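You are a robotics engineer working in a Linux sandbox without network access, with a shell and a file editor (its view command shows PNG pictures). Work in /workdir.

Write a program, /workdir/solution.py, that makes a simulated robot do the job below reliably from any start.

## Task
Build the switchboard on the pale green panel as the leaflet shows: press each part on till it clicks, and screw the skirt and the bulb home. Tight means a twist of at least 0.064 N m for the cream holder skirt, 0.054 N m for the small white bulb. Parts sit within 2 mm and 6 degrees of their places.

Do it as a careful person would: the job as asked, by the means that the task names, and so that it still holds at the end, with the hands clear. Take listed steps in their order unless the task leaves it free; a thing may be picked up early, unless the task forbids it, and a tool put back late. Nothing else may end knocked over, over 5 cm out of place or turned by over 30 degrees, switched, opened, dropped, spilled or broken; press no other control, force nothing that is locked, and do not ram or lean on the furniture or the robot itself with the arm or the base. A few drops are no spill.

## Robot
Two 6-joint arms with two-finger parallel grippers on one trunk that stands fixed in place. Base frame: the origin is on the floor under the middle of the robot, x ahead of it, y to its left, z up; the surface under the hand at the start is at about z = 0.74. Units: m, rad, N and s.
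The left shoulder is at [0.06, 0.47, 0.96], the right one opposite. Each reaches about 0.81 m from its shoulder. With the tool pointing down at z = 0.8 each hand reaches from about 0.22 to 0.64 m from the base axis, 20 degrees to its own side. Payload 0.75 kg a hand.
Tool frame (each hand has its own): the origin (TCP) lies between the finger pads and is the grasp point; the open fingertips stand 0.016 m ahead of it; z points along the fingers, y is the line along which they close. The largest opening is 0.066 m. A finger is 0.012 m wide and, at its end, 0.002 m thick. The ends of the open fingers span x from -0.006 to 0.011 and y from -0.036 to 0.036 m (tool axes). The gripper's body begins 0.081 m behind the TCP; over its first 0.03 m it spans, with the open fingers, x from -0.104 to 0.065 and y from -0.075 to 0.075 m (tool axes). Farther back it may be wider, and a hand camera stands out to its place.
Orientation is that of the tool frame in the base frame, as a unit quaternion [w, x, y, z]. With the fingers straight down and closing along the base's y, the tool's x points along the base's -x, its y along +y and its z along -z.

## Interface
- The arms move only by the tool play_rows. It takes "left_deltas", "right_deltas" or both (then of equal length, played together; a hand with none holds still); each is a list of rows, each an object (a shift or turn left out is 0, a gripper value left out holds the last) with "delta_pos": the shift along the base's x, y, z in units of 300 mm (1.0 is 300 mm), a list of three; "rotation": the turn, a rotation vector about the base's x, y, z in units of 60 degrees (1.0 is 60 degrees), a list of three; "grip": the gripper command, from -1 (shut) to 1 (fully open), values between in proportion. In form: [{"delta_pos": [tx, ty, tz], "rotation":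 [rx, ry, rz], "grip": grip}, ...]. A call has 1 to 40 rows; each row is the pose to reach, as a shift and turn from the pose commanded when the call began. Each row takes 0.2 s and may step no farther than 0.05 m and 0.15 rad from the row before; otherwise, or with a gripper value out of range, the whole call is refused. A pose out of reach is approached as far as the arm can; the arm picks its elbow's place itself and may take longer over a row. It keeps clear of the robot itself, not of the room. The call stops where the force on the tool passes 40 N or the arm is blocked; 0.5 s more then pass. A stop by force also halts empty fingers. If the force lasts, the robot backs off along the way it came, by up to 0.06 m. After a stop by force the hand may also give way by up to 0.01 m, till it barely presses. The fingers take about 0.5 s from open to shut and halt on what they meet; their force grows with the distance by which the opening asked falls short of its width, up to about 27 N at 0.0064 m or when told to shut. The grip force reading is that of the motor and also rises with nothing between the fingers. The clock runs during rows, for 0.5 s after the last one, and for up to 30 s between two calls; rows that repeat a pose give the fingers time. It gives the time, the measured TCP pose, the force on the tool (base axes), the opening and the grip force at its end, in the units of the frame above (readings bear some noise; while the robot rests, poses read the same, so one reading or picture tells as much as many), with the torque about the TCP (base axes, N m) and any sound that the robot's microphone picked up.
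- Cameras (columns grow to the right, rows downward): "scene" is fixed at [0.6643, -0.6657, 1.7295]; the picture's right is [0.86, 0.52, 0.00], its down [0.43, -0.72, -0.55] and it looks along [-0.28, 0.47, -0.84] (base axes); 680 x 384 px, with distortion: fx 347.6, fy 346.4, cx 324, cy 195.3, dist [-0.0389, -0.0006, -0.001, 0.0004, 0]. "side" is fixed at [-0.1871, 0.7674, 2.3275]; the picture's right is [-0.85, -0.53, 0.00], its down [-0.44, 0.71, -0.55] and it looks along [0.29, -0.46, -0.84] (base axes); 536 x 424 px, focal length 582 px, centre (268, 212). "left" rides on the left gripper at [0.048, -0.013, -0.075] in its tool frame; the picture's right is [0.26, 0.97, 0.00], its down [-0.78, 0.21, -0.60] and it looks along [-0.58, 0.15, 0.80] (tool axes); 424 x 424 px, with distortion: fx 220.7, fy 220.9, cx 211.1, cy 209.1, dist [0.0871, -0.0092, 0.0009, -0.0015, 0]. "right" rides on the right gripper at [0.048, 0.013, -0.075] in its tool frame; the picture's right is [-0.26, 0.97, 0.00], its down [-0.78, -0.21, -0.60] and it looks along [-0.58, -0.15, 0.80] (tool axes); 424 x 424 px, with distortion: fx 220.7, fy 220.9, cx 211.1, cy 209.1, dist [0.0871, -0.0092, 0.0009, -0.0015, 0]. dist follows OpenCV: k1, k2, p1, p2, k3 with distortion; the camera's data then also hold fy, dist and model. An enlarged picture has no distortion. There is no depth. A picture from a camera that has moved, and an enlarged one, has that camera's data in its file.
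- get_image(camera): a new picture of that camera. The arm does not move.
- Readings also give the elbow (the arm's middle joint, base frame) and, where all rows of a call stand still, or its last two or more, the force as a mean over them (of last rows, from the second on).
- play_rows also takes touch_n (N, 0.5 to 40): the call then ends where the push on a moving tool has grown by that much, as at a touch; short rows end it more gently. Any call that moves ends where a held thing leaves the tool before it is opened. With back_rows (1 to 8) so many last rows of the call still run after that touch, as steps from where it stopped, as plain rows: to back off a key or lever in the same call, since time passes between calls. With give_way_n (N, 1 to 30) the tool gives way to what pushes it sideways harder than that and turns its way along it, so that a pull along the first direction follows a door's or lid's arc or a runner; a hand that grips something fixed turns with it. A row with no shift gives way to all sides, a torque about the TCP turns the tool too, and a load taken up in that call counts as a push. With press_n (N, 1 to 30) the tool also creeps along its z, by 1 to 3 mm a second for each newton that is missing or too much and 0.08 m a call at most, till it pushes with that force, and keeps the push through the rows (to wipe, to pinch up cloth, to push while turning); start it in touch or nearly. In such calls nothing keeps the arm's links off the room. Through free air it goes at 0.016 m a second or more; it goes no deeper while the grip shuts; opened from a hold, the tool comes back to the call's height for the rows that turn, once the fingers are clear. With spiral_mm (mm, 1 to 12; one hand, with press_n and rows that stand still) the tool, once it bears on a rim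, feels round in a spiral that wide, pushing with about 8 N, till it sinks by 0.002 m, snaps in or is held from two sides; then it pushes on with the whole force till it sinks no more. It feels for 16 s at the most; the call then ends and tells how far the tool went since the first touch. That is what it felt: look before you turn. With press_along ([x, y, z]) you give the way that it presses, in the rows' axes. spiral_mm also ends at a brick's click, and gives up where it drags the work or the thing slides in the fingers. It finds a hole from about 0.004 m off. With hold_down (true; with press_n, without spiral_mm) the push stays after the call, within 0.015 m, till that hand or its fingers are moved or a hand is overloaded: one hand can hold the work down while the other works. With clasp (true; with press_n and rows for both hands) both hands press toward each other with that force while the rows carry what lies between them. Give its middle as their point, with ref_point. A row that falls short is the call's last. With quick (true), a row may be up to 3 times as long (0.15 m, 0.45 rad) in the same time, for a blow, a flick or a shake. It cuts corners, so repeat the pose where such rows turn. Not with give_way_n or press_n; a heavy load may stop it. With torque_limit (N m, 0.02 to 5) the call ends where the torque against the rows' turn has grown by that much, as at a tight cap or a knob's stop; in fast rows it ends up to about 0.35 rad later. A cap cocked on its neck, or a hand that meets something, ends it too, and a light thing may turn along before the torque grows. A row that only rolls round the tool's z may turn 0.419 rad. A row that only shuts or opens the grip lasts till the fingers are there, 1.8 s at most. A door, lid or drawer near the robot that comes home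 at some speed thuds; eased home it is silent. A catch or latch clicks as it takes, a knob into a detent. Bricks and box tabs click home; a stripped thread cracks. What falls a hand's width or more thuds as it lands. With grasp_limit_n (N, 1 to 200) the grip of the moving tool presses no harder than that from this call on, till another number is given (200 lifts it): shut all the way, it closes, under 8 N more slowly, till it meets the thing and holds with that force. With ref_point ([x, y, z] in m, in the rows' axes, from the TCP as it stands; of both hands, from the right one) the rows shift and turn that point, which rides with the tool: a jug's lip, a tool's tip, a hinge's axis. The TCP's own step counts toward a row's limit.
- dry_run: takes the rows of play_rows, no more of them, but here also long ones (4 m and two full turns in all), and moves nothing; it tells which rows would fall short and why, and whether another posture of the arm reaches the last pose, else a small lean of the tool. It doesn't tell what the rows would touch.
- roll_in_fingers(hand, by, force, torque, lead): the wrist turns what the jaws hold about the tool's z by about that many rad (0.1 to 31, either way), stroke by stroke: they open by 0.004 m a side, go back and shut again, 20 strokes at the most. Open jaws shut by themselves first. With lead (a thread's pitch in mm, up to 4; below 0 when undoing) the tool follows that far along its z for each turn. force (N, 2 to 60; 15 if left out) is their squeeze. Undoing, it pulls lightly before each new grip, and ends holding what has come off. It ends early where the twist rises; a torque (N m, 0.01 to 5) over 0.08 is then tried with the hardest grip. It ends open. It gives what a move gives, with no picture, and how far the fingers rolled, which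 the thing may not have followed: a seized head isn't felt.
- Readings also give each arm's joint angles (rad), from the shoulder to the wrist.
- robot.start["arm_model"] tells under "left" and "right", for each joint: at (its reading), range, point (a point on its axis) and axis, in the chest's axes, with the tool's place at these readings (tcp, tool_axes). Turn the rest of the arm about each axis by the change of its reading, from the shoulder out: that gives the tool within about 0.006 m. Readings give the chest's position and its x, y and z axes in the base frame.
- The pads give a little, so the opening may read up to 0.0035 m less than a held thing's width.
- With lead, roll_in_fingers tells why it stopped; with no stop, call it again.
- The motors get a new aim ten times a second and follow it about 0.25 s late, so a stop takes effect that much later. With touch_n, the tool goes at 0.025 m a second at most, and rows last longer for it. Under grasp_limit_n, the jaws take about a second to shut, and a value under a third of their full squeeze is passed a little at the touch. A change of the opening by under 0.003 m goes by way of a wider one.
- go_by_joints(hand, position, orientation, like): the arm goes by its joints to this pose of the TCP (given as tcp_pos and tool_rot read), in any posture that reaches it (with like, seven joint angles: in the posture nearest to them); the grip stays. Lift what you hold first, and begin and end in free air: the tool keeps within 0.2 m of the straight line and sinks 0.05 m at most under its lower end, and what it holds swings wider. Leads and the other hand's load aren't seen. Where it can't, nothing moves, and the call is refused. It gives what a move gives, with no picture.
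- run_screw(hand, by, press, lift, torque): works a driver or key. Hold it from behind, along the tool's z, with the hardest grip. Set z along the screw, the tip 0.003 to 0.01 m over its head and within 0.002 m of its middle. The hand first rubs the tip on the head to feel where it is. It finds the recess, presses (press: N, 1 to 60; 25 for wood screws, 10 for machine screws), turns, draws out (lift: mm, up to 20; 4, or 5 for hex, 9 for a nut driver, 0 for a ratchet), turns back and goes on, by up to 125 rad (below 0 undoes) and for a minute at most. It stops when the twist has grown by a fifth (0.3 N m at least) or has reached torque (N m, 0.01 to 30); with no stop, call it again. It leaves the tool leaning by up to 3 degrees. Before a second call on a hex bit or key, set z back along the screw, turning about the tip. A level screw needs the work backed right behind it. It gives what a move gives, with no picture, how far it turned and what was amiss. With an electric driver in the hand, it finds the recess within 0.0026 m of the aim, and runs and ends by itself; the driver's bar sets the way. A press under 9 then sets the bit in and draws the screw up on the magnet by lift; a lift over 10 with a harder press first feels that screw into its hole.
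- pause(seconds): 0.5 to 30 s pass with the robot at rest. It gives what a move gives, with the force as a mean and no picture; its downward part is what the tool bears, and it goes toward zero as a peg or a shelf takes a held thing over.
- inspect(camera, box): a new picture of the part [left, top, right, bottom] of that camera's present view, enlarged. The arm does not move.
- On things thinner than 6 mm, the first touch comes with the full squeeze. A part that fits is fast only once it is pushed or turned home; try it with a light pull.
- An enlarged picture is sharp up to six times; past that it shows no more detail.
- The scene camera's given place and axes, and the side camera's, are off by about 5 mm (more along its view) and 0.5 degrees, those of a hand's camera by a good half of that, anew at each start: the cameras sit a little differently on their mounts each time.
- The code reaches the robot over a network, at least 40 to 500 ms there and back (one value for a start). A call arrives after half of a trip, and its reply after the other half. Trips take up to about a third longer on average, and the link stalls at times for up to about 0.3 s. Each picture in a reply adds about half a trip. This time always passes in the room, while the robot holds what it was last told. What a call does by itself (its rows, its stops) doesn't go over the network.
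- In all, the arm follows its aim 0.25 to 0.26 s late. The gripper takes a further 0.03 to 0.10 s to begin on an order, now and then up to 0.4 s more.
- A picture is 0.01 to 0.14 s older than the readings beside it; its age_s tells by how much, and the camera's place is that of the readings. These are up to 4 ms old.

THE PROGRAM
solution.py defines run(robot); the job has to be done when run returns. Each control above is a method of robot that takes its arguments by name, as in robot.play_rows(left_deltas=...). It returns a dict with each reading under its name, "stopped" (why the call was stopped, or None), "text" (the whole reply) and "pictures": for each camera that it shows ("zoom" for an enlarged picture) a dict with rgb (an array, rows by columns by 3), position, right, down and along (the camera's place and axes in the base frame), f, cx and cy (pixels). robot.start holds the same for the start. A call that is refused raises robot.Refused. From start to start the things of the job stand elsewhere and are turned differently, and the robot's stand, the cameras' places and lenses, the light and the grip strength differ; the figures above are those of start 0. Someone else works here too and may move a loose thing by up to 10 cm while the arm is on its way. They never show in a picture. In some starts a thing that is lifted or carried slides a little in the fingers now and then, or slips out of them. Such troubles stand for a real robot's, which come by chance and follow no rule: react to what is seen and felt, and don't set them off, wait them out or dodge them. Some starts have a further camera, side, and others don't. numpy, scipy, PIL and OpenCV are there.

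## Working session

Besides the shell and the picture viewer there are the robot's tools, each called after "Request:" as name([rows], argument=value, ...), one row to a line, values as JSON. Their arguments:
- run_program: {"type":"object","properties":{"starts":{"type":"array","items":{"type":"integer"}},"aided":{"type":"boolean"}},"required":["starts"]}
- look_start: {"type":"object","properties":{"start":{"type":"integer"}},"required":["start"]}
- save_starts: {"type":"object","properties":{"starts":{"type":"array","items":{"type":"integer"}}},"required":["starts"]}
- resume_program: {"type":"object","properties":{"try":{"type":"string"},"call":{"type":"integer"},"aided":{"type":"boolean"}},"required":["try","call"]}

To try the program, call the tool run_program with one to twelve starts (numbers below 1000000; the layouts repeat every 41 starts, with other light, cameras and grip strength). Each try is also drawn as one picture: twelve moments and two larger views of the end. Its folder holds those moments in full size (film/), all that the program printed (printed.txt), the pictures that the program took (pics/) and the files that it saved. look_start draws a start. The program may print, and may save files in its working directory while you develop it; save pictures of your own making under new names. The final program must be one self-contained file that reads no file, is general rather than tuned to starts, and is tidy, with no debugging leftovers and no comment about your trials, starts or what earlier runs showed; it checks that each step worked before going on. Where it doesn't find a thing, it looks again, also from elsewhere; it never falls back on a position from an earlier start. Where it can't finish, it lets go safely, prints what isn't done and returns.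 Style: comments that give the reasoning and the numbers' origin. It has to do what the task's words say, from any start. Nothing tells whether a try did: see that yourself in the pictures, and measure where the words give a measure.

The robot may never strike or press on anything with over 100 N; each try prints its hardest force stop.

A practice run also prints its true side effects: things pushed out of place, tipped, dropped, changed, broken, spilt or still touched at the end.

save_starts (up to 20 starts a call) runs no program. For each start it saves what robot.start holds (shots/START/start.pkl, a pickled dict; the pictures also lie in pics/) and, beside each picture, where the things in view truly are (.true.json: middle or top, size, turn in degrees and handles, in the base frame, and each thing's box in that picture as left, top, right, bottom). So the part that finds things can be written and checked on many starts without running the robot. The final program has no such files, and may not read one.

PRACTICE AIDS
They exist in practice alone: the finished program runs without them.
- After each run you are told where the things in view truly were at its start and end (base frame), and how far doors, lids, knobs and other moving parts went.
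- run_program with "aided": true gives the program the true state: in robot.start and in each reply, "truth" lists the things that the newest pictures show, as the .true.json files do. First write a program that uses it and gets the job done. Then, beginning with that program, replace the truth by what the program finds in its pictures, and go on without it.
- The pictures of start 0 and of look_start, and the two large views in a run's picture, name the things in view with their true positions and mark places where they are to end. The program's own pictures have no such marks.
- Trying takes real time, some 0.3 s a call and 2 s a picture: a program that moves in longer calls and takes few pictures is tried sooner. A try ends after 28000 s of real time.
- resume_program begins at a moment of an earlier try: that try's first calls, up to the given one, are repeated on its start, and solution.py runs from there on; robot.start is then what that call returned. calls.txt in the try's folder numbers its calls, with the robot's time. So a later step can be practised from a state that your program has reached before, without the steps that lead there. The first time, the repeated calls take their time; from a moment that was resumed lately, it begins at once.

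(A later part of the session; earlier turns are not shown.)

```bash
cd /workdir && wc -l src/*.py dev/*.py && ls runs
```

```text
   118 src/a_geometry.py
   232 src/b_arm.py
   100 src/c_panel.py
   156 src/d_shapes.py
   106 src/d_table.py
   148 src/e_room.py
   201 src/f_find.py
    90 src/f_fit.py
    75 src/g_plan.py
    74 dev/ba0.py
    25 dev/col0.py
    25 dev/det0.py
    52 dev/fit0.py
    48 dev/fit1.py
    33 dev/fit2.py
    64 dev/fit3.py
    29 dev/fit4.py
    17 dev/fit5.py
    24 dev/grip0.py
    45 dev/harness.py
    83 dev/kin0.py
    27 dev/lag0.py
  1242 dev/lib.py
    37 dev/m_cal.py
    49 dev/m_data.py
    39 dev/m_ins.py
    21 dev/m_probe.py
    17 dev/m_stiff.py
    17 dev/mosaic.py
     7 dev/ov.py
    31 dev/panels.py
    21 dev/shapes0.py
    10 dev/show9.py
    32 dev/util.py
  3295 total
003_start0
004_start0
005_start0
006_start0
007_start0
008_start0
009_start0
009_start20
009_start36
010_start0
011_start0
012_start0
```

```bash
cd /workdir && cat src/a_geometry.py src/b_arm.py
```

```text
import itertools

import cv2
import numpy as np
from scipy.optimize import least_squares
from scipy.spatial.transform import Rotation

MM = 0.001
DEG = np.pi / 180
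UP = np.array([0.0, 0.0, 1.0])


# ---------------------------------------------------------------------------------------------
# Poses and pictures
# ---------------------------------------------------------------------------------------------

def spin(axis, angle):
    """Turn about the x (0), y (1) or z (2) axis; `angle` may be an array."""
    angle = np.asarray(angle, float)
    i, j = (axis + 1) % 3, (axis + 2) % 3
    m = np.zeros(angle.shape + (3, 3))
    m[..., axis, axis] = 1
    m[..., i, i] = m[..., j, j] = np.cos(angle)
    m[..., j, i] = np.sin(angle)
    m[..., i, j] = -m[..., j, i]
    return m


def turn(vector):
    return Rotation.from_rotvec(vector).as_matrix()


def turn_vector(matrix):
    return Rotation.from_matrix(matrix).as_rotvec()


def frame(rotation=np.eye(3), position=(0, 0, 0)):
    """4 x 4 pose; both arguments may carry leading array axes."""
    rotation, position = np.asarray(rotation, float), np.asarray(position, float)
    t = np.zeros(np.broadcast_shapes(rotation.shape[:-2], position.shape[:-1]) + (4, 4))
    t[..., :3, :3], t[..., :3, 3], t[..., 3, 3] = rotation, position, 1
    return t


def inverse(t):
    back = np.swapaxes(t[..., :3, :3], -1, -2)
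    return frame(back, -(back @ t[..., :3, 3:])[..., 0])


def carry(t, points):
    """Points (n x 3) taken through one pose or through a stack of poses."""
    return np.asarray(points, float) @ np.swapaxes(t[..., :3, :3], -1, -2) + t[..., None, :3, 3]


def carry_faces(t, faces):
    return carry(t, faces.reshape(-1, 3)).reshape(-1, 4, 3)


def shifted(t, offset):
    return frame(t[..., :3, :3], t[..., :3, 3] + offset)


def unit(v):
    v = np.asarray(v, float)
    return v / np.maximum(np.linalg.norm(v, axis=-1, keepdims=True), 1e-12)


def angle_between(a, b):
    return np.arccos(np.clip(np.sum(unit(a) * unit(b), -1), -1, 1))


def gap(a, b):
    """Distance and angle from one pose to another."""
    return (np.linalg.norm(a[:3, 3] - b[:3, 3]),
            np.linalg.norm(turn_vector(a[:3, :3] @ b[:3, :3].T)))


def blend(a, b, share):
    rotation = turn(share * turn_vector(b[:3, :3] @ a[:3, :3].T)) @ a[:3, :3]
    return frame(rotation, a[:3, 3] + share * (b[:3, 3] - a[:3, 3]))


def camera_pose(picture):
    u, _, vt = np.linalg.svd(np.array([picture[k] for k in ("right", "down", "along")]).T)
    return frame(u @ vt, picture["position"])


class View:
    """An enlarged picture (these have no distortion) with the pose of its camera."""

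    def __init__(self, picture, pose):
        self.rgb = np.asarray(picture["rgb"])
        self.f = float(picture["f"])
        self.centre = np.array([picture["cx"], picture["cy"]], float)
        self.size = np.array(self.rgb.shape[1::-1])
        self.pose = pose

    @property
    def eye(self):
        return self.pose[:3, 3]

    def project(self, points):
        """Pixels and depths of points in the base frame."""
        c = (points - self.eye) @ self.pose[:3, :3]
        depth = np.maximum(c[..., 2], 1e-4)
        return c[..., :2] * (self.f / depth)[..., None] + self.centre, depth

    def contains(self, pixels, margin=0):
        return ((pixels >= margin) & (pixels <= self.size - 1 - margin)).all(-1)

    def rays(self, pixels):
        flat = (np.asarray(pixels, float) - self.centre) / self.f
        return np.concatenate([flat, np.ones_like(flat[..., :1])], -1) @ self.pose[:3, :3].T

    def on_level(self, pixels, z):
        """Where the pixels' rays meet the level plane at height z."""
        rays = self.rays(pixels)
        return self.eye + rays * ((z - self.eye[2]) / np.minimum(rays[..., 2], -1e-6))[..., None]
# ---------------------------------------------------------------------------------------------
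# The arms
# ---------------------------------------------------------------------------------------------

# Link lengths from robot.start["arm_model"]. The left arm is the right one with joints 1, 4 and
# 6 counted the other way round, so one set of formulas serves both.
UPPER_ARM, ELBOW_BEND = np.hypot(0.06, 0.3), np.arctan2(0.06, 0.3)
FOREARM, HAND = 0.3, 0.1998
# The joints' ranges, less room for calibration offsets and lag. The elbow and the wrist pitch
# also keep off their straight positions, where friction alone reads as 40 N.
JOINT_LOW = np.array([-2.9, -1.7, 0.74, -2.9, 0.25, -2.9])
JOINT_HIGH = np.array([2.9, 1.16, 2.9, 2.9, 2.1, 2.9])
# Half the dead band that friction gives each joint, and the sag under the arm's weight, as
# small steps up and down show them. They only start the running estimate in Arm.
PLAY = np.array([0.17, 1.1, 0.55, 0.35, 0.3, 0.2]) * DEG
SAG = np.array([0.0, 0.2, 1.0, 0.0, -0.5, 0.0]) * DEG
# The servos' stiffness in N m a radian: pressing on the board showed about 290 for the shoulder,
# and the others stand to it as is usual for this kind of arm.
STIFFNESS = np.array([45, 290, 250, 11, 40, 11])
DOWNWARD = np.diag([-1.0, 1.0, -1.0])
FULL_OPENING = 0.066


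def forward(q, shoulder):
    """Tool pose(s) at joint angles q."""
    q = np.moveaxis(np.asarray(q, float), -1, 0)
    upper, fore = q[1] + ELBOW_BEND, q[1] + q[2]
    out = UPPER_ARM * np.sin(upper) + FOREARM * np.sin(fore)
    wrist = np.stack([out * np.cos(q[0]), out * np.sin(q[0]),
                      UPPER_ARM * np.cos(upper) + FOREARM * np.cos(fore)], -1)
    rotation = spin(2, q[0]) @ spin(1, fore) @ spin(2, q[3]) @ spin(1, q[4]) @ spin(2, q[5])
    return frame(rotation, shoulder + wrist + HAND * rotation[..., 2])


def backward(tool, shoulder):
    """Joint angles (elbow up, wrist pitched down) for tool pose(s); too far gives a straight arm."""
    x, y, z = np.moveaxis(tool[..., :3, 3] - HAND * tool[..., :3, 2] - shoulder, -1, 0)
    cosine = (x * x + y * y + z * z - UPPER_ARM ** 2 - FOREARM ** 2) / (2 * UPPER_ARM * FOREARM)
    elbow = np.arccos(np.clip(cosine, -1, 1))
    upper = (np.arctan2(np.hypot(x, y), z)
             - np.arctan2(FOREARM * np.sin(elbow), UPPER_ARM + FOREARM * np.cos(elbow)))
    waist = np.arctan2(y, x)
    m = np.swapaxes(spin(2, waist) @ spin(1, upper + elbow), -1, -2) @ tool[..., :3, :3]
    return np.stack([waist, upper - ELBOW_BEND, elbow + ELBOW_BEND,
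                     np.arctan2(m[..., 1, 2], m[..., 0, 2]),
                     np.arccos(np.clip(m[..., 2, 2], -1, 1)),
                     np.arctan2(m[..., 2, 1], -m[..., 2, 0])], -1)


class Halted(Exception):
    """A move that should have been free was stopped."""


class Arm:
    """One arm, addressed in true joint angles: the readings plus the calibrated offsets."""

    def __init__(self, robot, name):
        self.robot, self.name = robot, name
        self.side = 1 if name == "left" else -1
        start = robot.start
        self.shoulder = np.array(start["arm_model"][name]["point"][1]) + start["chest position"]
        self.lens = start["pictures"][name]
        self.note(start)
        self.given_mount = inverse(self.read_pose) @ camera_pose(self.lens)
        self.mount = self.given_mount
        self.offsets = np.zeros(6)
        self.base = np.eye(4)
        self.aim = self.read.copy()
        self.grip = 1.0
        # A joint that last moved in direction s rests at aim + sag - s * play. A Kalman filter
        # a joint keeps (sag, play) up to date.
        self.lag = np.stack([SAG, PLAY], -1)
        self.lag_doubt = np.array([np.diag([0.7 * DEG, 0.3 * w]) ** 2 for w in PLAY])

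    def note(self, reply):
        """Take over the readings of a reply."""
        def value(key):
            return np.array(reply[f"{self.name}_{key}"], float)

        rotation = Rotation.from_quat(np.roll(value("tool_rot"), -1)).as_matrix()
        self.read_pose = frame(rotation, value("tcp_pos"))
        self.read = backward(self.read_pose, self.shoulder)
        self.force, self.torque = value("ft_force"), value("wrist_torque")
        self.width, self.squeeze = float(value("width")), float(value("finger_force"))
        self.reply = reply

    # ----- kinematics

    @property
    def q(self):
        return self.read + self.offsets

    @property
    def pose(self):
        return self.pose_at(self.q)

    def pose_at(self, q):
        return self.base @ forward(q, self.shoulder)

    def joints_for(self, tool):
        return backward(inverse(self.base) @ tool, self.shoulder)

    def room(self, q):
        """How far (rad) joint angles are from the nearest limit; below 0 they are out of range."""
        read = q - self.offsets
        return np.minimum(read - JOINT_LOW, JOINT_HIGH - read).min(-1)

    def jacobian(self, q):
        here, moved = self.pose_at(q), self.pose_at(q + 1e-6 * np.eye(6))
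        return np.hstack([moved[:, :3, 3] - here[:3, 3],
                          turn_vector(moved[:, :3, :3] @ here[:3, :3].T)]).T / 1e-6

    # ----- moving

    def play(self, aims, grips=None, **options):
        """Send the joint aims as rows, splitting steps that are too long for one row."""
        grips = [self.grip] * len(aims) if grips is None else grips
        steps, last = [], self.aim
        for aim, grip in zip(aims, grips):
            distance, angle = gap(forward(last, self.shoulder), forward(aim, self.shoulder))
            count = int(max(distance / 0.046, angle / 0.138)) + 1
            steps += [(last + (aim - last) * (k + 1) / count, grip) for k in range(count)]
            last = aim
        for first in range(0, len(steps), 40):
            origin, rows = forward(self.aim, self.shoulder), []
            for aim, grip in steps[first:first + 40]:
                tool = forward(aim, self.shoulder)
                rotation = turn_vector(tool[:3, :3] @ origin[:3, :3].T)
                rows.append({"delta_pos": ((tool[:3, 3] - origin[:3, 3]) / 0.3).tolist(),
                             "rotation": (rotation / (60 * DEG)).tolist(), "grip": float(grip)})
            self.note(self.robot.play_rows(**{f"{self.name}_deltas": rows}, **options))
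            self.aim, self.grip = aim, grip
            if self.reply["stopped"]:
                # The robot has dropped the rest of the rows; it now aims about where it is.
                self.aim = self.read - self.lag[:, 0]
                self.lag_doubt[:, 0, 0] += (0.7 * DEG) ** 2
                return self.reply["stopped"]
            if "out of reach" in self.reply["text"]:
                # The rows fell short, so the robot's aim is no longer known: set it afresh.
                self.jump(self.q)
                return "out of reach"
        return None

    def aims_for(self, path):
        """Aims that lead each joint by its dead band, and the way each joint moves last."""
        aims, last, ways = [], self.q, np.zeros(6)
        for q in path:
            # Steps under 0.03 degrees are within the readings' noise and keep the old way.
            moving = np.abs(q - last) > 0.03 * DEG
            ways = np.where(moving, np.sign(q - last), ways)
            last = np.where(moving, q, last)
            aims.append(q - self.offsets - self.lag[:, 0] + ways * self.lag[:, 1])
        return aims, ways

    def follow(self, path, rest=1, grip=None):
        """Go through free air along true joint angles, then stand still for `rest` rows."""
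        before = self.read
        aims, ways = self.aims_for(path)
        aims += [aims[-1]] * rest
        stopped = self.play(aims, None if grip is None else [grip] * len(aims))
        if stopped:
            raise Halted(stopped)
        travel = np.linalg.norm((self.read - before)[:5])
        for j in range(6):
            self.lag_doubt[j, 0, 0] += (0.03 * DEG) ** 2 + (min(travel, 0.6) * 0.8 * DEG) ** 2
            if ways[j] and abs(self.read[j] - before[j]) > 0.15 * DEG:
                h = np.array([1.0, -ways[j]])
                spread = self.lag_doubt[j] @ h
                gain = spread / (h @ spread + (0.13 * DEG) ** 2)
                self.lag[j] += gain * (self.read[j] - self.aim[j] - h @ self.lag[j])
                self.lag_doubt[j] -= np.outer(gain, spread)

    def joint_line(self, start, goal):
        """Joint angles from start to goal, a row apart."""
        fine = start + np.linspace(0, 1, 9)[:, None] * (goal - start)
        tools = self.pose_at(fine)
        distance, angle = np.max([gap(a, b) for a, b in zip(tools, tools[1:])], 0) * 8
        count = int(max(distance / 0.038, angle / 0.115, np.abs(goal - start).max() / 0.2)) + 1
        return [start + (goal - start) * (k + 1) / count for k in range(count)]

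    def straight_line(self, start, goal, step=0.02):
        """Joint angles along a straight way of the tool."""
        distance, angle = gap(start, goal)
        count = int(max(distance / step, angle / 0.1)) + 1
        return list(self.joints_for(np.array([blend(start, goal, (k + 1) / count)
                                              for k in range(count)])))

    def move(self, goal, step=0.02, rest=1, grip=None):
        self.follow(self.straight_line(self.pose, goal, step), rest, grip)

    def settle(self, goal, within=0.7 * MM, tries=4):
        """Work off what friction left of the way to the goal; gives the distance that remains."""
        for _ in range(tries):
            distance, angle = gap(self.pose, goal)
            if distance < within and angle < 0.8 * DEG:
                break
            self.follow([self.joints_for(goal)])
        return gap(self.pose, goal)[0]

    def jump(self, q):
        """Go by the robot's own joint move, after which the aim is known exactly."""
        aim = q - self.offsets
        tool = forward(aim, self.shoulder)
        like = np.insert(aim * [-self.side, 1, 1, -self.side, 1, -self.side], 2, 0)
        orientation = np.roll(Rotation.from_matrix(tool[:3, :3]).as_quat(), 1)
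        self.note(self.robot.go_by_joints(hand=self.name, position=tool[:3, 3].tolist(),
                                          orientation=orientation.tolist(), like=like.tolist()))
        self.aim = aim

    # ----- looking

    def look(self, points=None, margin=1.15):
        """An enlarged picture round the given points (the whole view without them)."""
        size = self.lens["rgb"].shape[0]
        middle, half = np.full(2, size / 2), size / 2
        if points is not None:
            c = carry(inverse(self.pose @ self.mount), points)
            flat = np.clip(c[:, :2] / np.maximum(c[:, 2:], 1e-3), -1.2, 1.2)
            r2 = (flat ** 2).sum(1, keepdims=True)
            k1, k2 = self.lens["dist"][:2]
            pixels = (flat * (1 + k1 * r2 + k2 * r2 ** 2) * self.lens["f"]
                      + [self.lens["cx"], self.lens["cy"]]).clip(0, size)
            # Enlarging more than six times adds no detail.
            half = np.clip(np.ptp(pixels, axis=0).max() / 2 * margin, size / 12, size / 2)
            middle = np.clip((pixels.min(0) + pixels.max(0)) / 2, half, size - half)
        box = np.clip(np.round(np.r_[middle - half, middle + half]), 0, size).astype(int)
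        picture = self.robot.inspect(camera=self.name, box=box.tolist())["pictures"]["zoom"]
        read = backward(camera_pose(picture) @ inverse(self.given_mount), self.shoulder)
        view = View(picture, self.pose_at(read + self.offsets) @ self.mount)
        view.read, view.tool, view.width = read, self.pose_at(read + self.offsets), self.width
        view.screens, view.doubt = carry_faces(view.tool, finger_faces(self.width)), 1.0 * MM
        return view
```

```bash
cd /workdir && cat src/c_panel.py src/d_shapes.py src/d_table.py
```

```text
# ---------------------------------------------------------------------------------------------
# The panel, and the calibration of the arms on it
# ---------------------------------------------------------------------------------------------

# Panel frame: origin on the top face at the first switch's seat, x away from the robot, y to
# its left. Each seat has a dark dot in its middle; their places come from a bundle adjustment
# of close pictures.
SEATS = {"switch 1": (0, 0), "switch 2": (0, -38), "switch 3": (0, -76), "regulator": (-6, -129),
         "outlet base": (-6, -198), "bush 1": (-45, -19), "bush 2": (-45, -59),
         "breaker": (78, -4), "white base": (78, -52), "brown base": (78, -96),
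         "lamp body": (85, -131), "holder": (78, -190)}
DOTS = np.array([(x, y, 0) for x, y in SEATS.values()]) * MM
TABLE_Z, BOARD_Z, PANEL_Z = 0.740, 0.749, 0.763


def find_dots(view):
    """Sub-pixel middles of the dark, elliptic spots that lie on pale green."""
    rgb = view.rgb.astype(np.float32)
    green = cv2.GaussianBlur(rgb[..., 1], (0, 0), 0.6)
    around = cv2.morphologyEx(green, cv2.MORPH_CLOSE, np.ones((31, 31), np.uint8))
    dark = (green < 0.62 * around).astype(np.uint8)
    count, labels, stats, _ = cv2.connectedComponentsWithStats(dark, connectivity=4)
    found = []
    for k in range(1, count):
        x, y, w, h, area = stats[k]
        if not 10 <= area <= 800 or not view.contains(np.array([[x, y], [x + w, y + h]]), 3).all():
            continue
        window = np.s_[y - 3:y + h + 3, x - 3:x + w + 3]
        spot = (labels[window] == k).astype(np.uint8)
        spread = np.linalg.eigvalsh(np.cov(np.nonzero(spot)) + np.eye(2) / 12)
        if area < 0.93 * 4 * np.pi * np.sqrt(spread.prod()) or spread[1] > 7 * spread[0]:
            continue
        grown = cv2.dilate(spot, np.ones((3, 3), np.uint8))
        ring = cv2.dilate(grown, np.ones((3, 3), np.uint8)) > grown
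        red_ring, green_ring, _ = rgb[window][ring].mean(0)
        bright, deep = 0.9 * np.median(green[window][ring]), 1.1 * np.median(green[window][spot > 0])
        if green_ring < 0.97 * red_ring or bright <= deep:
            continue
        weight = np.clip((bright - green[window]) / (bright - deep), 0, 1) * grown
        rows, columns = np.mgrid[window]
        found.append(np.array([(columns * weight).sum(), (rows * weight).sum()]) / weight.sum())
    return np.array(found).reshape(-1, 2)


def match_dots(view):
    """Which dots the view shows, and at which pixels; None for fewer than six."""
    pixels = find_dots(view)
    if len(pixels) < 6:
        return None
    # An uncalibrated camera sees the panel's plane shifted and a little skewed: try each pair
    # of a spot and a dot as the anchor, then let an affine map take up the skew.
    seen, best = view.on_level(pixels, PANEL_Z)[:, :2], None
    padded = np.c_[seen, np.ones(len(seen))]
    for spot, dot, yaw in itertools.product(seen, DOTS[:, :2], (0, -0.15, 0.15)):
        guess = (seen - spot) @ spin(2, yaw)[:2, :2] + dot
        for tolerance in (9 * MM, 8 * MM, 4 * MM, 2.5 * MM):
            distance = np.linalg.norm(guess[:, None] - DOTS[:, :2], axis=2)
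            near, ids = distance.min(1) < tolerance, distance.argmin(1)
            if near.sum() < 5:
                break
            affine = np.linalg.lstsq(padded[near], DOTS[ids[near], :2], rcond=None)[0]
            guess = padded @ affine
        else:
            plain = np.abs(np.linalg.svd(affine[:2])[1] - 1).max() < 0.2
            if plain and len(set(ids[near])) == near.sum() > (len(best[0]) if best else 5):
                best = ids[near], pixels[near]
    return best


def calibrate(sightings):
    """Fit the arms' errors and the panel's pose to sightings (arm, view, dot ids, pixels).

    Joint offsets, the camera's seat on the hand and a small tilt of each arm's foot explain
    the pictures to about 0.3 mm. Gives the panel's pose and the misfit that remains.
    """
    arms = list({id(s[0]): s[0] for s in sightings}.values())
    origin = np.mean([(v.on_level(px, PANEL_Z) - DOTS[ids]).mean(0) for _, v, ids, px in sightings], 0)
    # Expected sizes of the errors, from the robot's description: joints, mount, foot.
    scale = np.r_[[0.035] * 6, [0.003] * 3, [0.005] * 3, [0.01] * 2, [0.002] * 3]

    def apply(x):
        for arm, errors in zip(arms, x[3:].reshape(len(arms), -1) * scale):
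            arm.offsets = errors[:6]
            arm.mount = frame(turn(errors[9:12]), errors[6:9]) @ arm.given_mount
            tilt = turn([*errors[12:14], 0])
            arm.base = frame(tilt, arm.shoulder - tilt @ arm.shoulder + errors[14:])
        return frame(spin(2, 0.1 * x[2]), origin + [0.05 * x[0], 0.05 * x[1], 0])

    def misfit(x):
        dots, parts = carry(apply(x), DOTS), []
        for arm, view, ids, pixels in sightings:
            view.tool = arm.pose_at(view.read + arm.offsets)
            view.pose = view.tool @ arm.mount
            projected, depth = view.project(dots[ids])
            parts.append(((projected - pixels) * depth[:, None] / view.f).ravel())
        return np.concatenate(parts)

    fit = least_squares(lambda x: np.r_[misfit(x) / (0.5 * MM), x],
                        np.zeros(3 + len(arms) * len(scale)), loss="soft_l1", f_scale=2)
    return apply(fit.x), 1.5 * np.median(np.abs(misfit(fit.x)))
# ---------------------------------------------------------------------------------------------
# Shapes
# ---------------------------------------------------------------------------------------------

def sweep(rings, at=(0, 0)):
    """Flat faces through a list of rings, from the middle of the underside to that of the top.

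    A ring is (radius, z) or (half length, half width, z) in mm. A word among them names the
    colour of the faces that follow. Gives corners (band, face, 4, 3), colours and roundness.
    """
    loops, colours, rounded = [], [], False
    for ring in rings:
        if isinstance(ring, str):
            colour = ring
            continue
        rounded = len(ring) == 2
        angles = np.arange(24) * np.pi / 12
        outline = (np.c_[np.cos(angles), np.sin(angles)] * 1.004 if rounded
                   else np.array([(1, 1), (-1, 1), (-1, -1), (1, -1)]))
        loops.append(np.c_[outline * np.maximum(ring[:-1], 1e-3) + at, np.full(len(outline), ring[-1])])
        colours.append(colour)
    low, high = np.array(loops[:-1]) * MM, np.array(loops[1:]) * MM
    return np.stack([low, np.roll(low, -1, 1), np.roll(high, -1, 1), high], 2), colours[1:], rounded


def face_normals(faces):
    """Normals as long as the faces' areas."""
    return np.cross(faces[..., 2, :] - faces[..., 0, :], faces[..., 3, :] - faces[..., 1, :]) / 2


def hidden(points, eye, faces, slack=0.6 * MM):
    """Which points lie behind one of the faces, as seen from the eye."""
    corners, normals = faces - eye, face_normals(faces)
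    level = (corners[:, 0] * normals).sum(1)
    corners, normals, level = corners[level < 0], normals[level < 0], level[level < 0]
    rays = (points - eye) - slack * unit(points - eye)
    behind = rays @ normals.T < level
    for k in range(4):
        behind &= rays @ np.cross(corners[:, k], corners[:, k - 1]).T >= 0
    return behind.any(1)


def spread_directions(count):
    k = np.arange(count) + 0.5
    z, angle = 1 - 2 * k / count, k * np.pi * (3 - 5 ** 0.5)
    return np.c_[np.sqrt(1 - z * z) * np.cos(angle), np.sqrt(1 - z * z) * np.sin(angle), z]


DIRECTIONS = spread_directions(160)


class Shape:
    """A part's surface, sampled along its edges and over its faces. z is up when it is seated."""

    def __init__(self, *sweeps):
        self.rounded = sweeps[0][2]
        self.faces = np.vstack([s[0].reshape(-1, 4, 3) for s in sweeps])
        self.corners = np.unique(self.faces.reshape(-1, 3), axis=0)
        self.low, self.high = self.corners.min(0), self.corners.max(0)
        self.middle = (self.low + self.high) / 2
        self.radius = np.linalg.norm(self.corners - self.middle, axis=1).max()
        self.sweeps = sweeps
        self.sample_edges()

    def sample_edges(self):
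        edges = []
        for faces, colours, rounded in self.sweeps:
            normals = unit(face_normals(faces))
            for band, k in np.ndindex(faces.shape[:2]):
                a, b, _, d = faces[band, k]
                here, beside, below = normals[band, k], normals[band, k - 1], normals[max(band - 1, 0), k]
                # How plainly an edge shows when the faces on both sides are seen: fully where
                # the colour changes, faintly at a crease, not at all on a smooth bend.
                painted = band == 0 or colours[band] != colours[band - 1]
                edges.append((a, b, here, below, 1.0 if painted else 0.4 * (here @ below < 0.85)))
                edges.append((a, d, here, beside, 0.4 * (not rounded and here @ beside < 0.85)))
        samples = []
        for a, b, *rest in edges:
            length = np.linalg.norm(b - a)
            count = int(length / (2.2 * MM) + 0.8)
            samples += [(a + (b - a) * (k + 0.5) / count, unit(b - a), length / count, *rest)
                        for k in range(count)]
        (self.edge_points, self.edge_ways, self.edge_lengths, self.normals_a, self.normals_b,
         self.edge_marks) = map(np.array, zip(*samples))

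    def sample_faces(self, count=220):
        """Spots of equal area, and how large each of them looks from each of the DIRECTIONS."""
        colours = np.concatenate([np.repeat(s[1], s[0].shape[1]) for s in self.sweeps])
        normals = face_normals(self.faces)
        areas = np.linalg.norm(normals, axis=1)
        k = np.arange(count) + 0.5
        place = np.interp(k / count * areas.sum(), np.r_[0, np.cumsum(areas)], np.arange(len(areas) + 1))
        which, u, v = place.astype(int), place[:, None] % 1, (k[:, None] * 0.618034) % 1
        a, b, c, d = np.moveaxis(self.faces[which], 1, 0)
        # Faces narrow toward one side, so the way across is warped to keep the spots even.
        near, far = (np.linalg.norm(e, axis=1, keepdims=True) for e in (b - a, c - d))
        v = v * (near + far) / (near + np.sqrt(near ** 2 + v * (far ** 2 - near ** 2)))
        self.spots = (a + (b - a) * u) * (1 - v) + (d + (c - d) * u) * v
        self.spot_normals, self.spot_colours = unit(normals[which]), colours[which]
        self.spot_sizes = np.array([
            np.maximum(self.spot_normals @ way, 0) * ~hidden(self.spots, way, self.faces, 0.05 * MM)
            for way in DIRECTIONS]) * areas.sum() / count

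    def outline(self, eye):
        """The edge samples that show from an eye in the shape's frame, and how plainly."""
        rays = eye - self.edge_points
        front_a, front_b = (rays * self.normals_a).sum(1) > 0, (rays * self.normals_b).sum(1) > 0
        marks = np.where(front_a != front_b, 1.0, self.edge_marks * front_a)
        ids = np.flatnonzero(marks)
        lifted = self.edge_points[ids] + 0.1 * MM * (self.normals_a[ids] + self.normals_b[ids])
        ids = ids[~hidden(lifted, eye, self.faces)]
        return ids, marks[ids]


class Solid:
    """A box, or an upright cylinder, in the base frame."""

    def __init__(self, pose, low, high, rounded=False):
        low, high = np.array(low, float), np.array(high, float)
        self.pose = pose @ frame(position=(low + high) / 2)
        self.half, self.rounded = (high - low) / 2, rounded

    def distance(self, points):
        """Signed distance of each point from the surface."""
        local = np.abs((points - self.pose[:3, 3]) @ self.pose[:3, :3])
        if self.rounded:
            beyond = np.stack([np.hypot(local[..., 0], local[..., 1]) - self.half[0],
                               local[..., 2] - self.half[2]], -1)
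        else:
            beyond = local - self.half
        outside = np.maximum(beyond, 0)
        return np.sqrt(np.einsum("...i,...i", outside, outside)) + np.minimum(beyond.max(-1), 0)


def finger_section(z):
    """A finger's edges in x and its inner and outer face beyond half the opening, in mm.

    Measured in the other hand's pictures: the fingers are wedges, and their inner faces lean
    so that the tips meet first.
    """
    heights = [-77, -60, -49, -34, 16]
    return (np.interp(z, heights, [-22, -25, -29, -22, -2.5]),
            np.interp(z, heights, [22, 25, 28, 18, 7.5]),
            np.interp(z, heights, [6, 6, 5, 4, 0]), np.interp(z, heights, [28, 28, 27, 25, 1.5]))


def finger_faces(opening, margin=1.5):
    """Both fingers in the tool frame, grown by a margin in mm, as faces that hide things."""
    loops = []
    for z in (-60, -49, -34, 16 + margin):
        left, right, inner, outer = np.array(finger_section(z)) + margin * np.array([-1, 1, -1, 1])
        loops.append([(right, outer, z), (left, outer, z), (left, inner, z), (right, inner, z)])
    low = np.array(loops) * MM + [0, opening / 2, 0]
    low, high = low[:-1], low[1:]
    one = np.stack([low, np.roll(low, -1, 1), np.roll(high, -1, 1), high], 2).reshape(-1, 4, 3)
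    return np.vstack([one, one[:, ::-1] * [1, -1, 1]])
# ---------------------------------------------------------------------------------------------
# The parts
# ---------------------------------------------------------------------------------------------

def screw(x, y, z, radius):
    return sweep(["brass", (radius, z + 0.3), (0, z + 0.5)], (x, y))


def plate(colour, x, y, z, *half):
    return sweep([colour, (*half, z + 0.1), (*np.zeros(len(half)), z + 0.11)], (x, y))


class Kind:
    """A sort of part.

    `folds` tells how many turns about z leave it the same, `band` (half length, half width,
    from z, to z) where the fingers hold it, `blocks` what else takes up room, and `tilts` the
    angles by which it may lie tipped over sideways. All lengths in mm.
    """

    def __init__(self, sweeps, folds, band, blocks, tilts=(90,)):
        self.shape = Shape(*sweeps)
        self.shape.sample_faces()
        self.colour = sweeps[0][1][1]
        self.turns = frame(spin(2, np.arange(folds) * 2 * np.pi / folds))
        self.band, self.blocks = np.array(band) * MM, np.array(blocks) * MM
        self.rests = [np.eye(3)] + [spin(0, tilt * DEG) for tilt in tilts]

    def solids(self, pose):
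        return [Solid(pose, (-x, -y, low), (x, y, high), self.shape.rounded)
                for x, y, low, high in self.blocks]


def fuse_base(colour):
    return Kind([sweep([colour, (0, 0, 0), (24.9, 11.4, 0), (26.9, 13.4, 2), (26.9, 13.4, 19),
                        (22.9, 9.3, 19), (20.9, 7.3, 17), (20.9, 7.3, 8), (0, 0, 8)]),
                 screw(24.9, 0, 19, 1.8), screw(-24.9, 0, 19, 1.8)],
                2, (26.9, 13.4, 2, 19), [(26.9, 13.4, 0, 19)], (90, 180))


def fuse_carrier(colour):
    return Kind([sweep([colour, (0, 0, 0), (18.6, 5, 0), (20.6, 7, 2), (20.6, 7, 11), (21.9, 11.4, 11.01),
                        (21.9, 11.4, 24), (19.9, 9.4, 26), (0, 0, 26)])],
                2, (21.9, 11.4, 11, 24), [(20.6, 7, 0, 11), (21.9, 11.4, 11, 26)], (90, 64, 180))


def part_kinds():
    """The parts' shapes, as fitted to close pictures of them. x runs along the long side."""
    sides = (1, -1)
    return {
        "breaker": Kind(
            [sweep(["black", (0, 0, 0), (27.8, 13.8, 0), (29.8, 15.8, 2), (29.8, 15.8, 25.4),
                    (28.3, 14.3, 26.8), (12.9, 12.9, 26.8), (12.9, 12.9, 33), (10.9, 10.9, 35),
                    (3.7, 7.9, 35), "red", (3.7, 7.9, 41.4), (2.7, 6.7, 43), (0, 0, 43)]),
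             *(screw(22 * a, 7 * b, 26.8, 2.6) for a in sides for b in sides)],
            2, (29.8, 15.8, 2, 25), [(29.8, 15.8, 0, 27), (13, 13, 27, 43)]),
        "white base": fuse_base("white"), "brown base": fuse_base("brown"),
        "white carrier": fuse_carrier("white"), "brown carrier": fuse_carrier("brown"),
        "switch": Kind(
            [sweep(["cream", (0, 0, 0), (20.2, 10.1, 0), (21.8, 11.9, 1.8), (21.8, 11.9, 17.3),
                    (20.2, 10.1, 19), (12.8, 6.9, 19), "blue", (12.8, 6.9, 22), (10.9, 4.9, 24), (0, 0, 24)])],
            2, (21.8, 11.9, 2, 17), [(21.8, 11.9, 0, 19), (13, 7, 19, 24)]),
        "bush": Kind(
            [sweep(["black", (0, 0), (5, 0), (7, 1.8), (7, 16), (6, 17), (3.5, 17), (3.5, 3), (0, 3)])],
            24, (6.8, 6.8, 2, 16), [(7, 7, 0, 17)], (90, 180)),
        "regulator": Kind(
            [sweep(["grey", (0, 0, 0), (20.8, 20.8, 0), (22.8, 22.8, 2), (22.8, 22.8, 22.2),
                    (21.6, 21.6, 23.6), (0, 0, 23.6)]),
             sweep(["steel", (3, 23.6), (3, 32), (1, 34), (0, 34)])],
            4, (22.8, 22.8, 2, 22), [(22.8, 22.8, 0, 24), (3, 3, 24, 34)]),
        "lamp body": Kind(
            [sweep(["black", (0, 0), (7, 0), (8.9, 1.8), (8.9, 16.3), (8.4, 17), (5.6, 17),
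                    "steel", (5.6, 23), (3.7, 25), (0, 25)])],
            24, (8.9, 8.9, 2, 16.5), [(8.9, 8.9, 0, 17), (5.6, 5.6, 17, 25)]),
        "knob": Kind(
            [sweep(["black", (0, 10), (3.2, 10), (3.2, 2), (5.2, 0), (11.8, 0), (11.8, 14), (10.3, 16.6),
                    (7.5, 16.6), "steel", (0, 16.6)])],
            24, (12, 12, 0, 14), [(12.3, 12.3, 0, 16.6)], (90, 180)),
        "lens": Kind(
            [sweep(["red", (0, 8), (5.8, 8), (5.8, 2), (7.8, 0), (9, 0), (9, 11), (8.3, 13.9),
                    (5, 16.3), (0, 17)])],
            24, (9, 9, 0, 13), [(9, 9, 0, 17)], (90, 120, 180)),
        "holder": Kind(
            [sweep(["white", (0, 0), (24, 0), (26, 2), (26, 14), (25, 15), (15, 15),
                    "brass", (15, 38), (13.5, 38), (13.5, 18), "black", (0, 18)])],
            24, (15, 15, 17, 38), [(26, 26, 0, 15), (15, 15, 15, 38)], (113, 180)),
        "outlet base": Kind(
            [sweep(["black", (0, 0, 0), (19.9, 19.9, 0), (21.8, 21.8, 1.9), (21.8, 21.8, 13),
                    (17.8, 17.8, 13), (17.8, 17.8, 18), (15.8, 15.8, 20), (0, 0, 20)]),
             *(plate("brass", 0, 9 * s, 20, 5, 3) for s in sides),
             *(screw(11 * s, 0, 20, 2.5) for s in sides)],
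            2, (21.8, 21.8, 2, 13), [(21.8, 21.8, 0, 13), (17.8, 17.8, 13, 20)], (90, 180)),
        "skirt": Kind(
            [sweep(["cream", (16, 0), (20, 0), (21, 1), (21, 27), (20, 28), (16, 28), (16, 0)])],
            24, (21, 21, 2, 27), [(21.5, 21.5, 0, 28)]),
        "cover": Kind(
            [sweep(["white", (0, 0, 7), (18, 18, 7), (18, 18, 2), (20, 20, 0), (21.9, 21.9, 0),
                    (21.9, 21.9, 10.4), (20.4, 20.4, 12), (0, 0, 12)]),
             *(plate("black", 0, 6.4 * s, 12, 4, 1) for s in sides),
             *(plate("black", 0, 9.4 * s, 12, 2.6) for s in sides)],
            2, (21.9, 21.9, 0, 10.5), [(21.9, 21.9, 0, 12)], (90, 180)),
        "bulb": Kind(
            [sweep(["steel", (0, 0), (8, 0), (10, 3), (10, 18), "white", (11, 19), (13, 26), (20, 41),
                    (22.5, 52.5), (20.8, 61), (16, 68.4), (8.6, 73.3), (0, 75)])],
            24, (22.5, 22.5, 48, 57), [(11, 11, 0, 26), (22.5, 22.5, 32, 75)], (77,)),
    }
```

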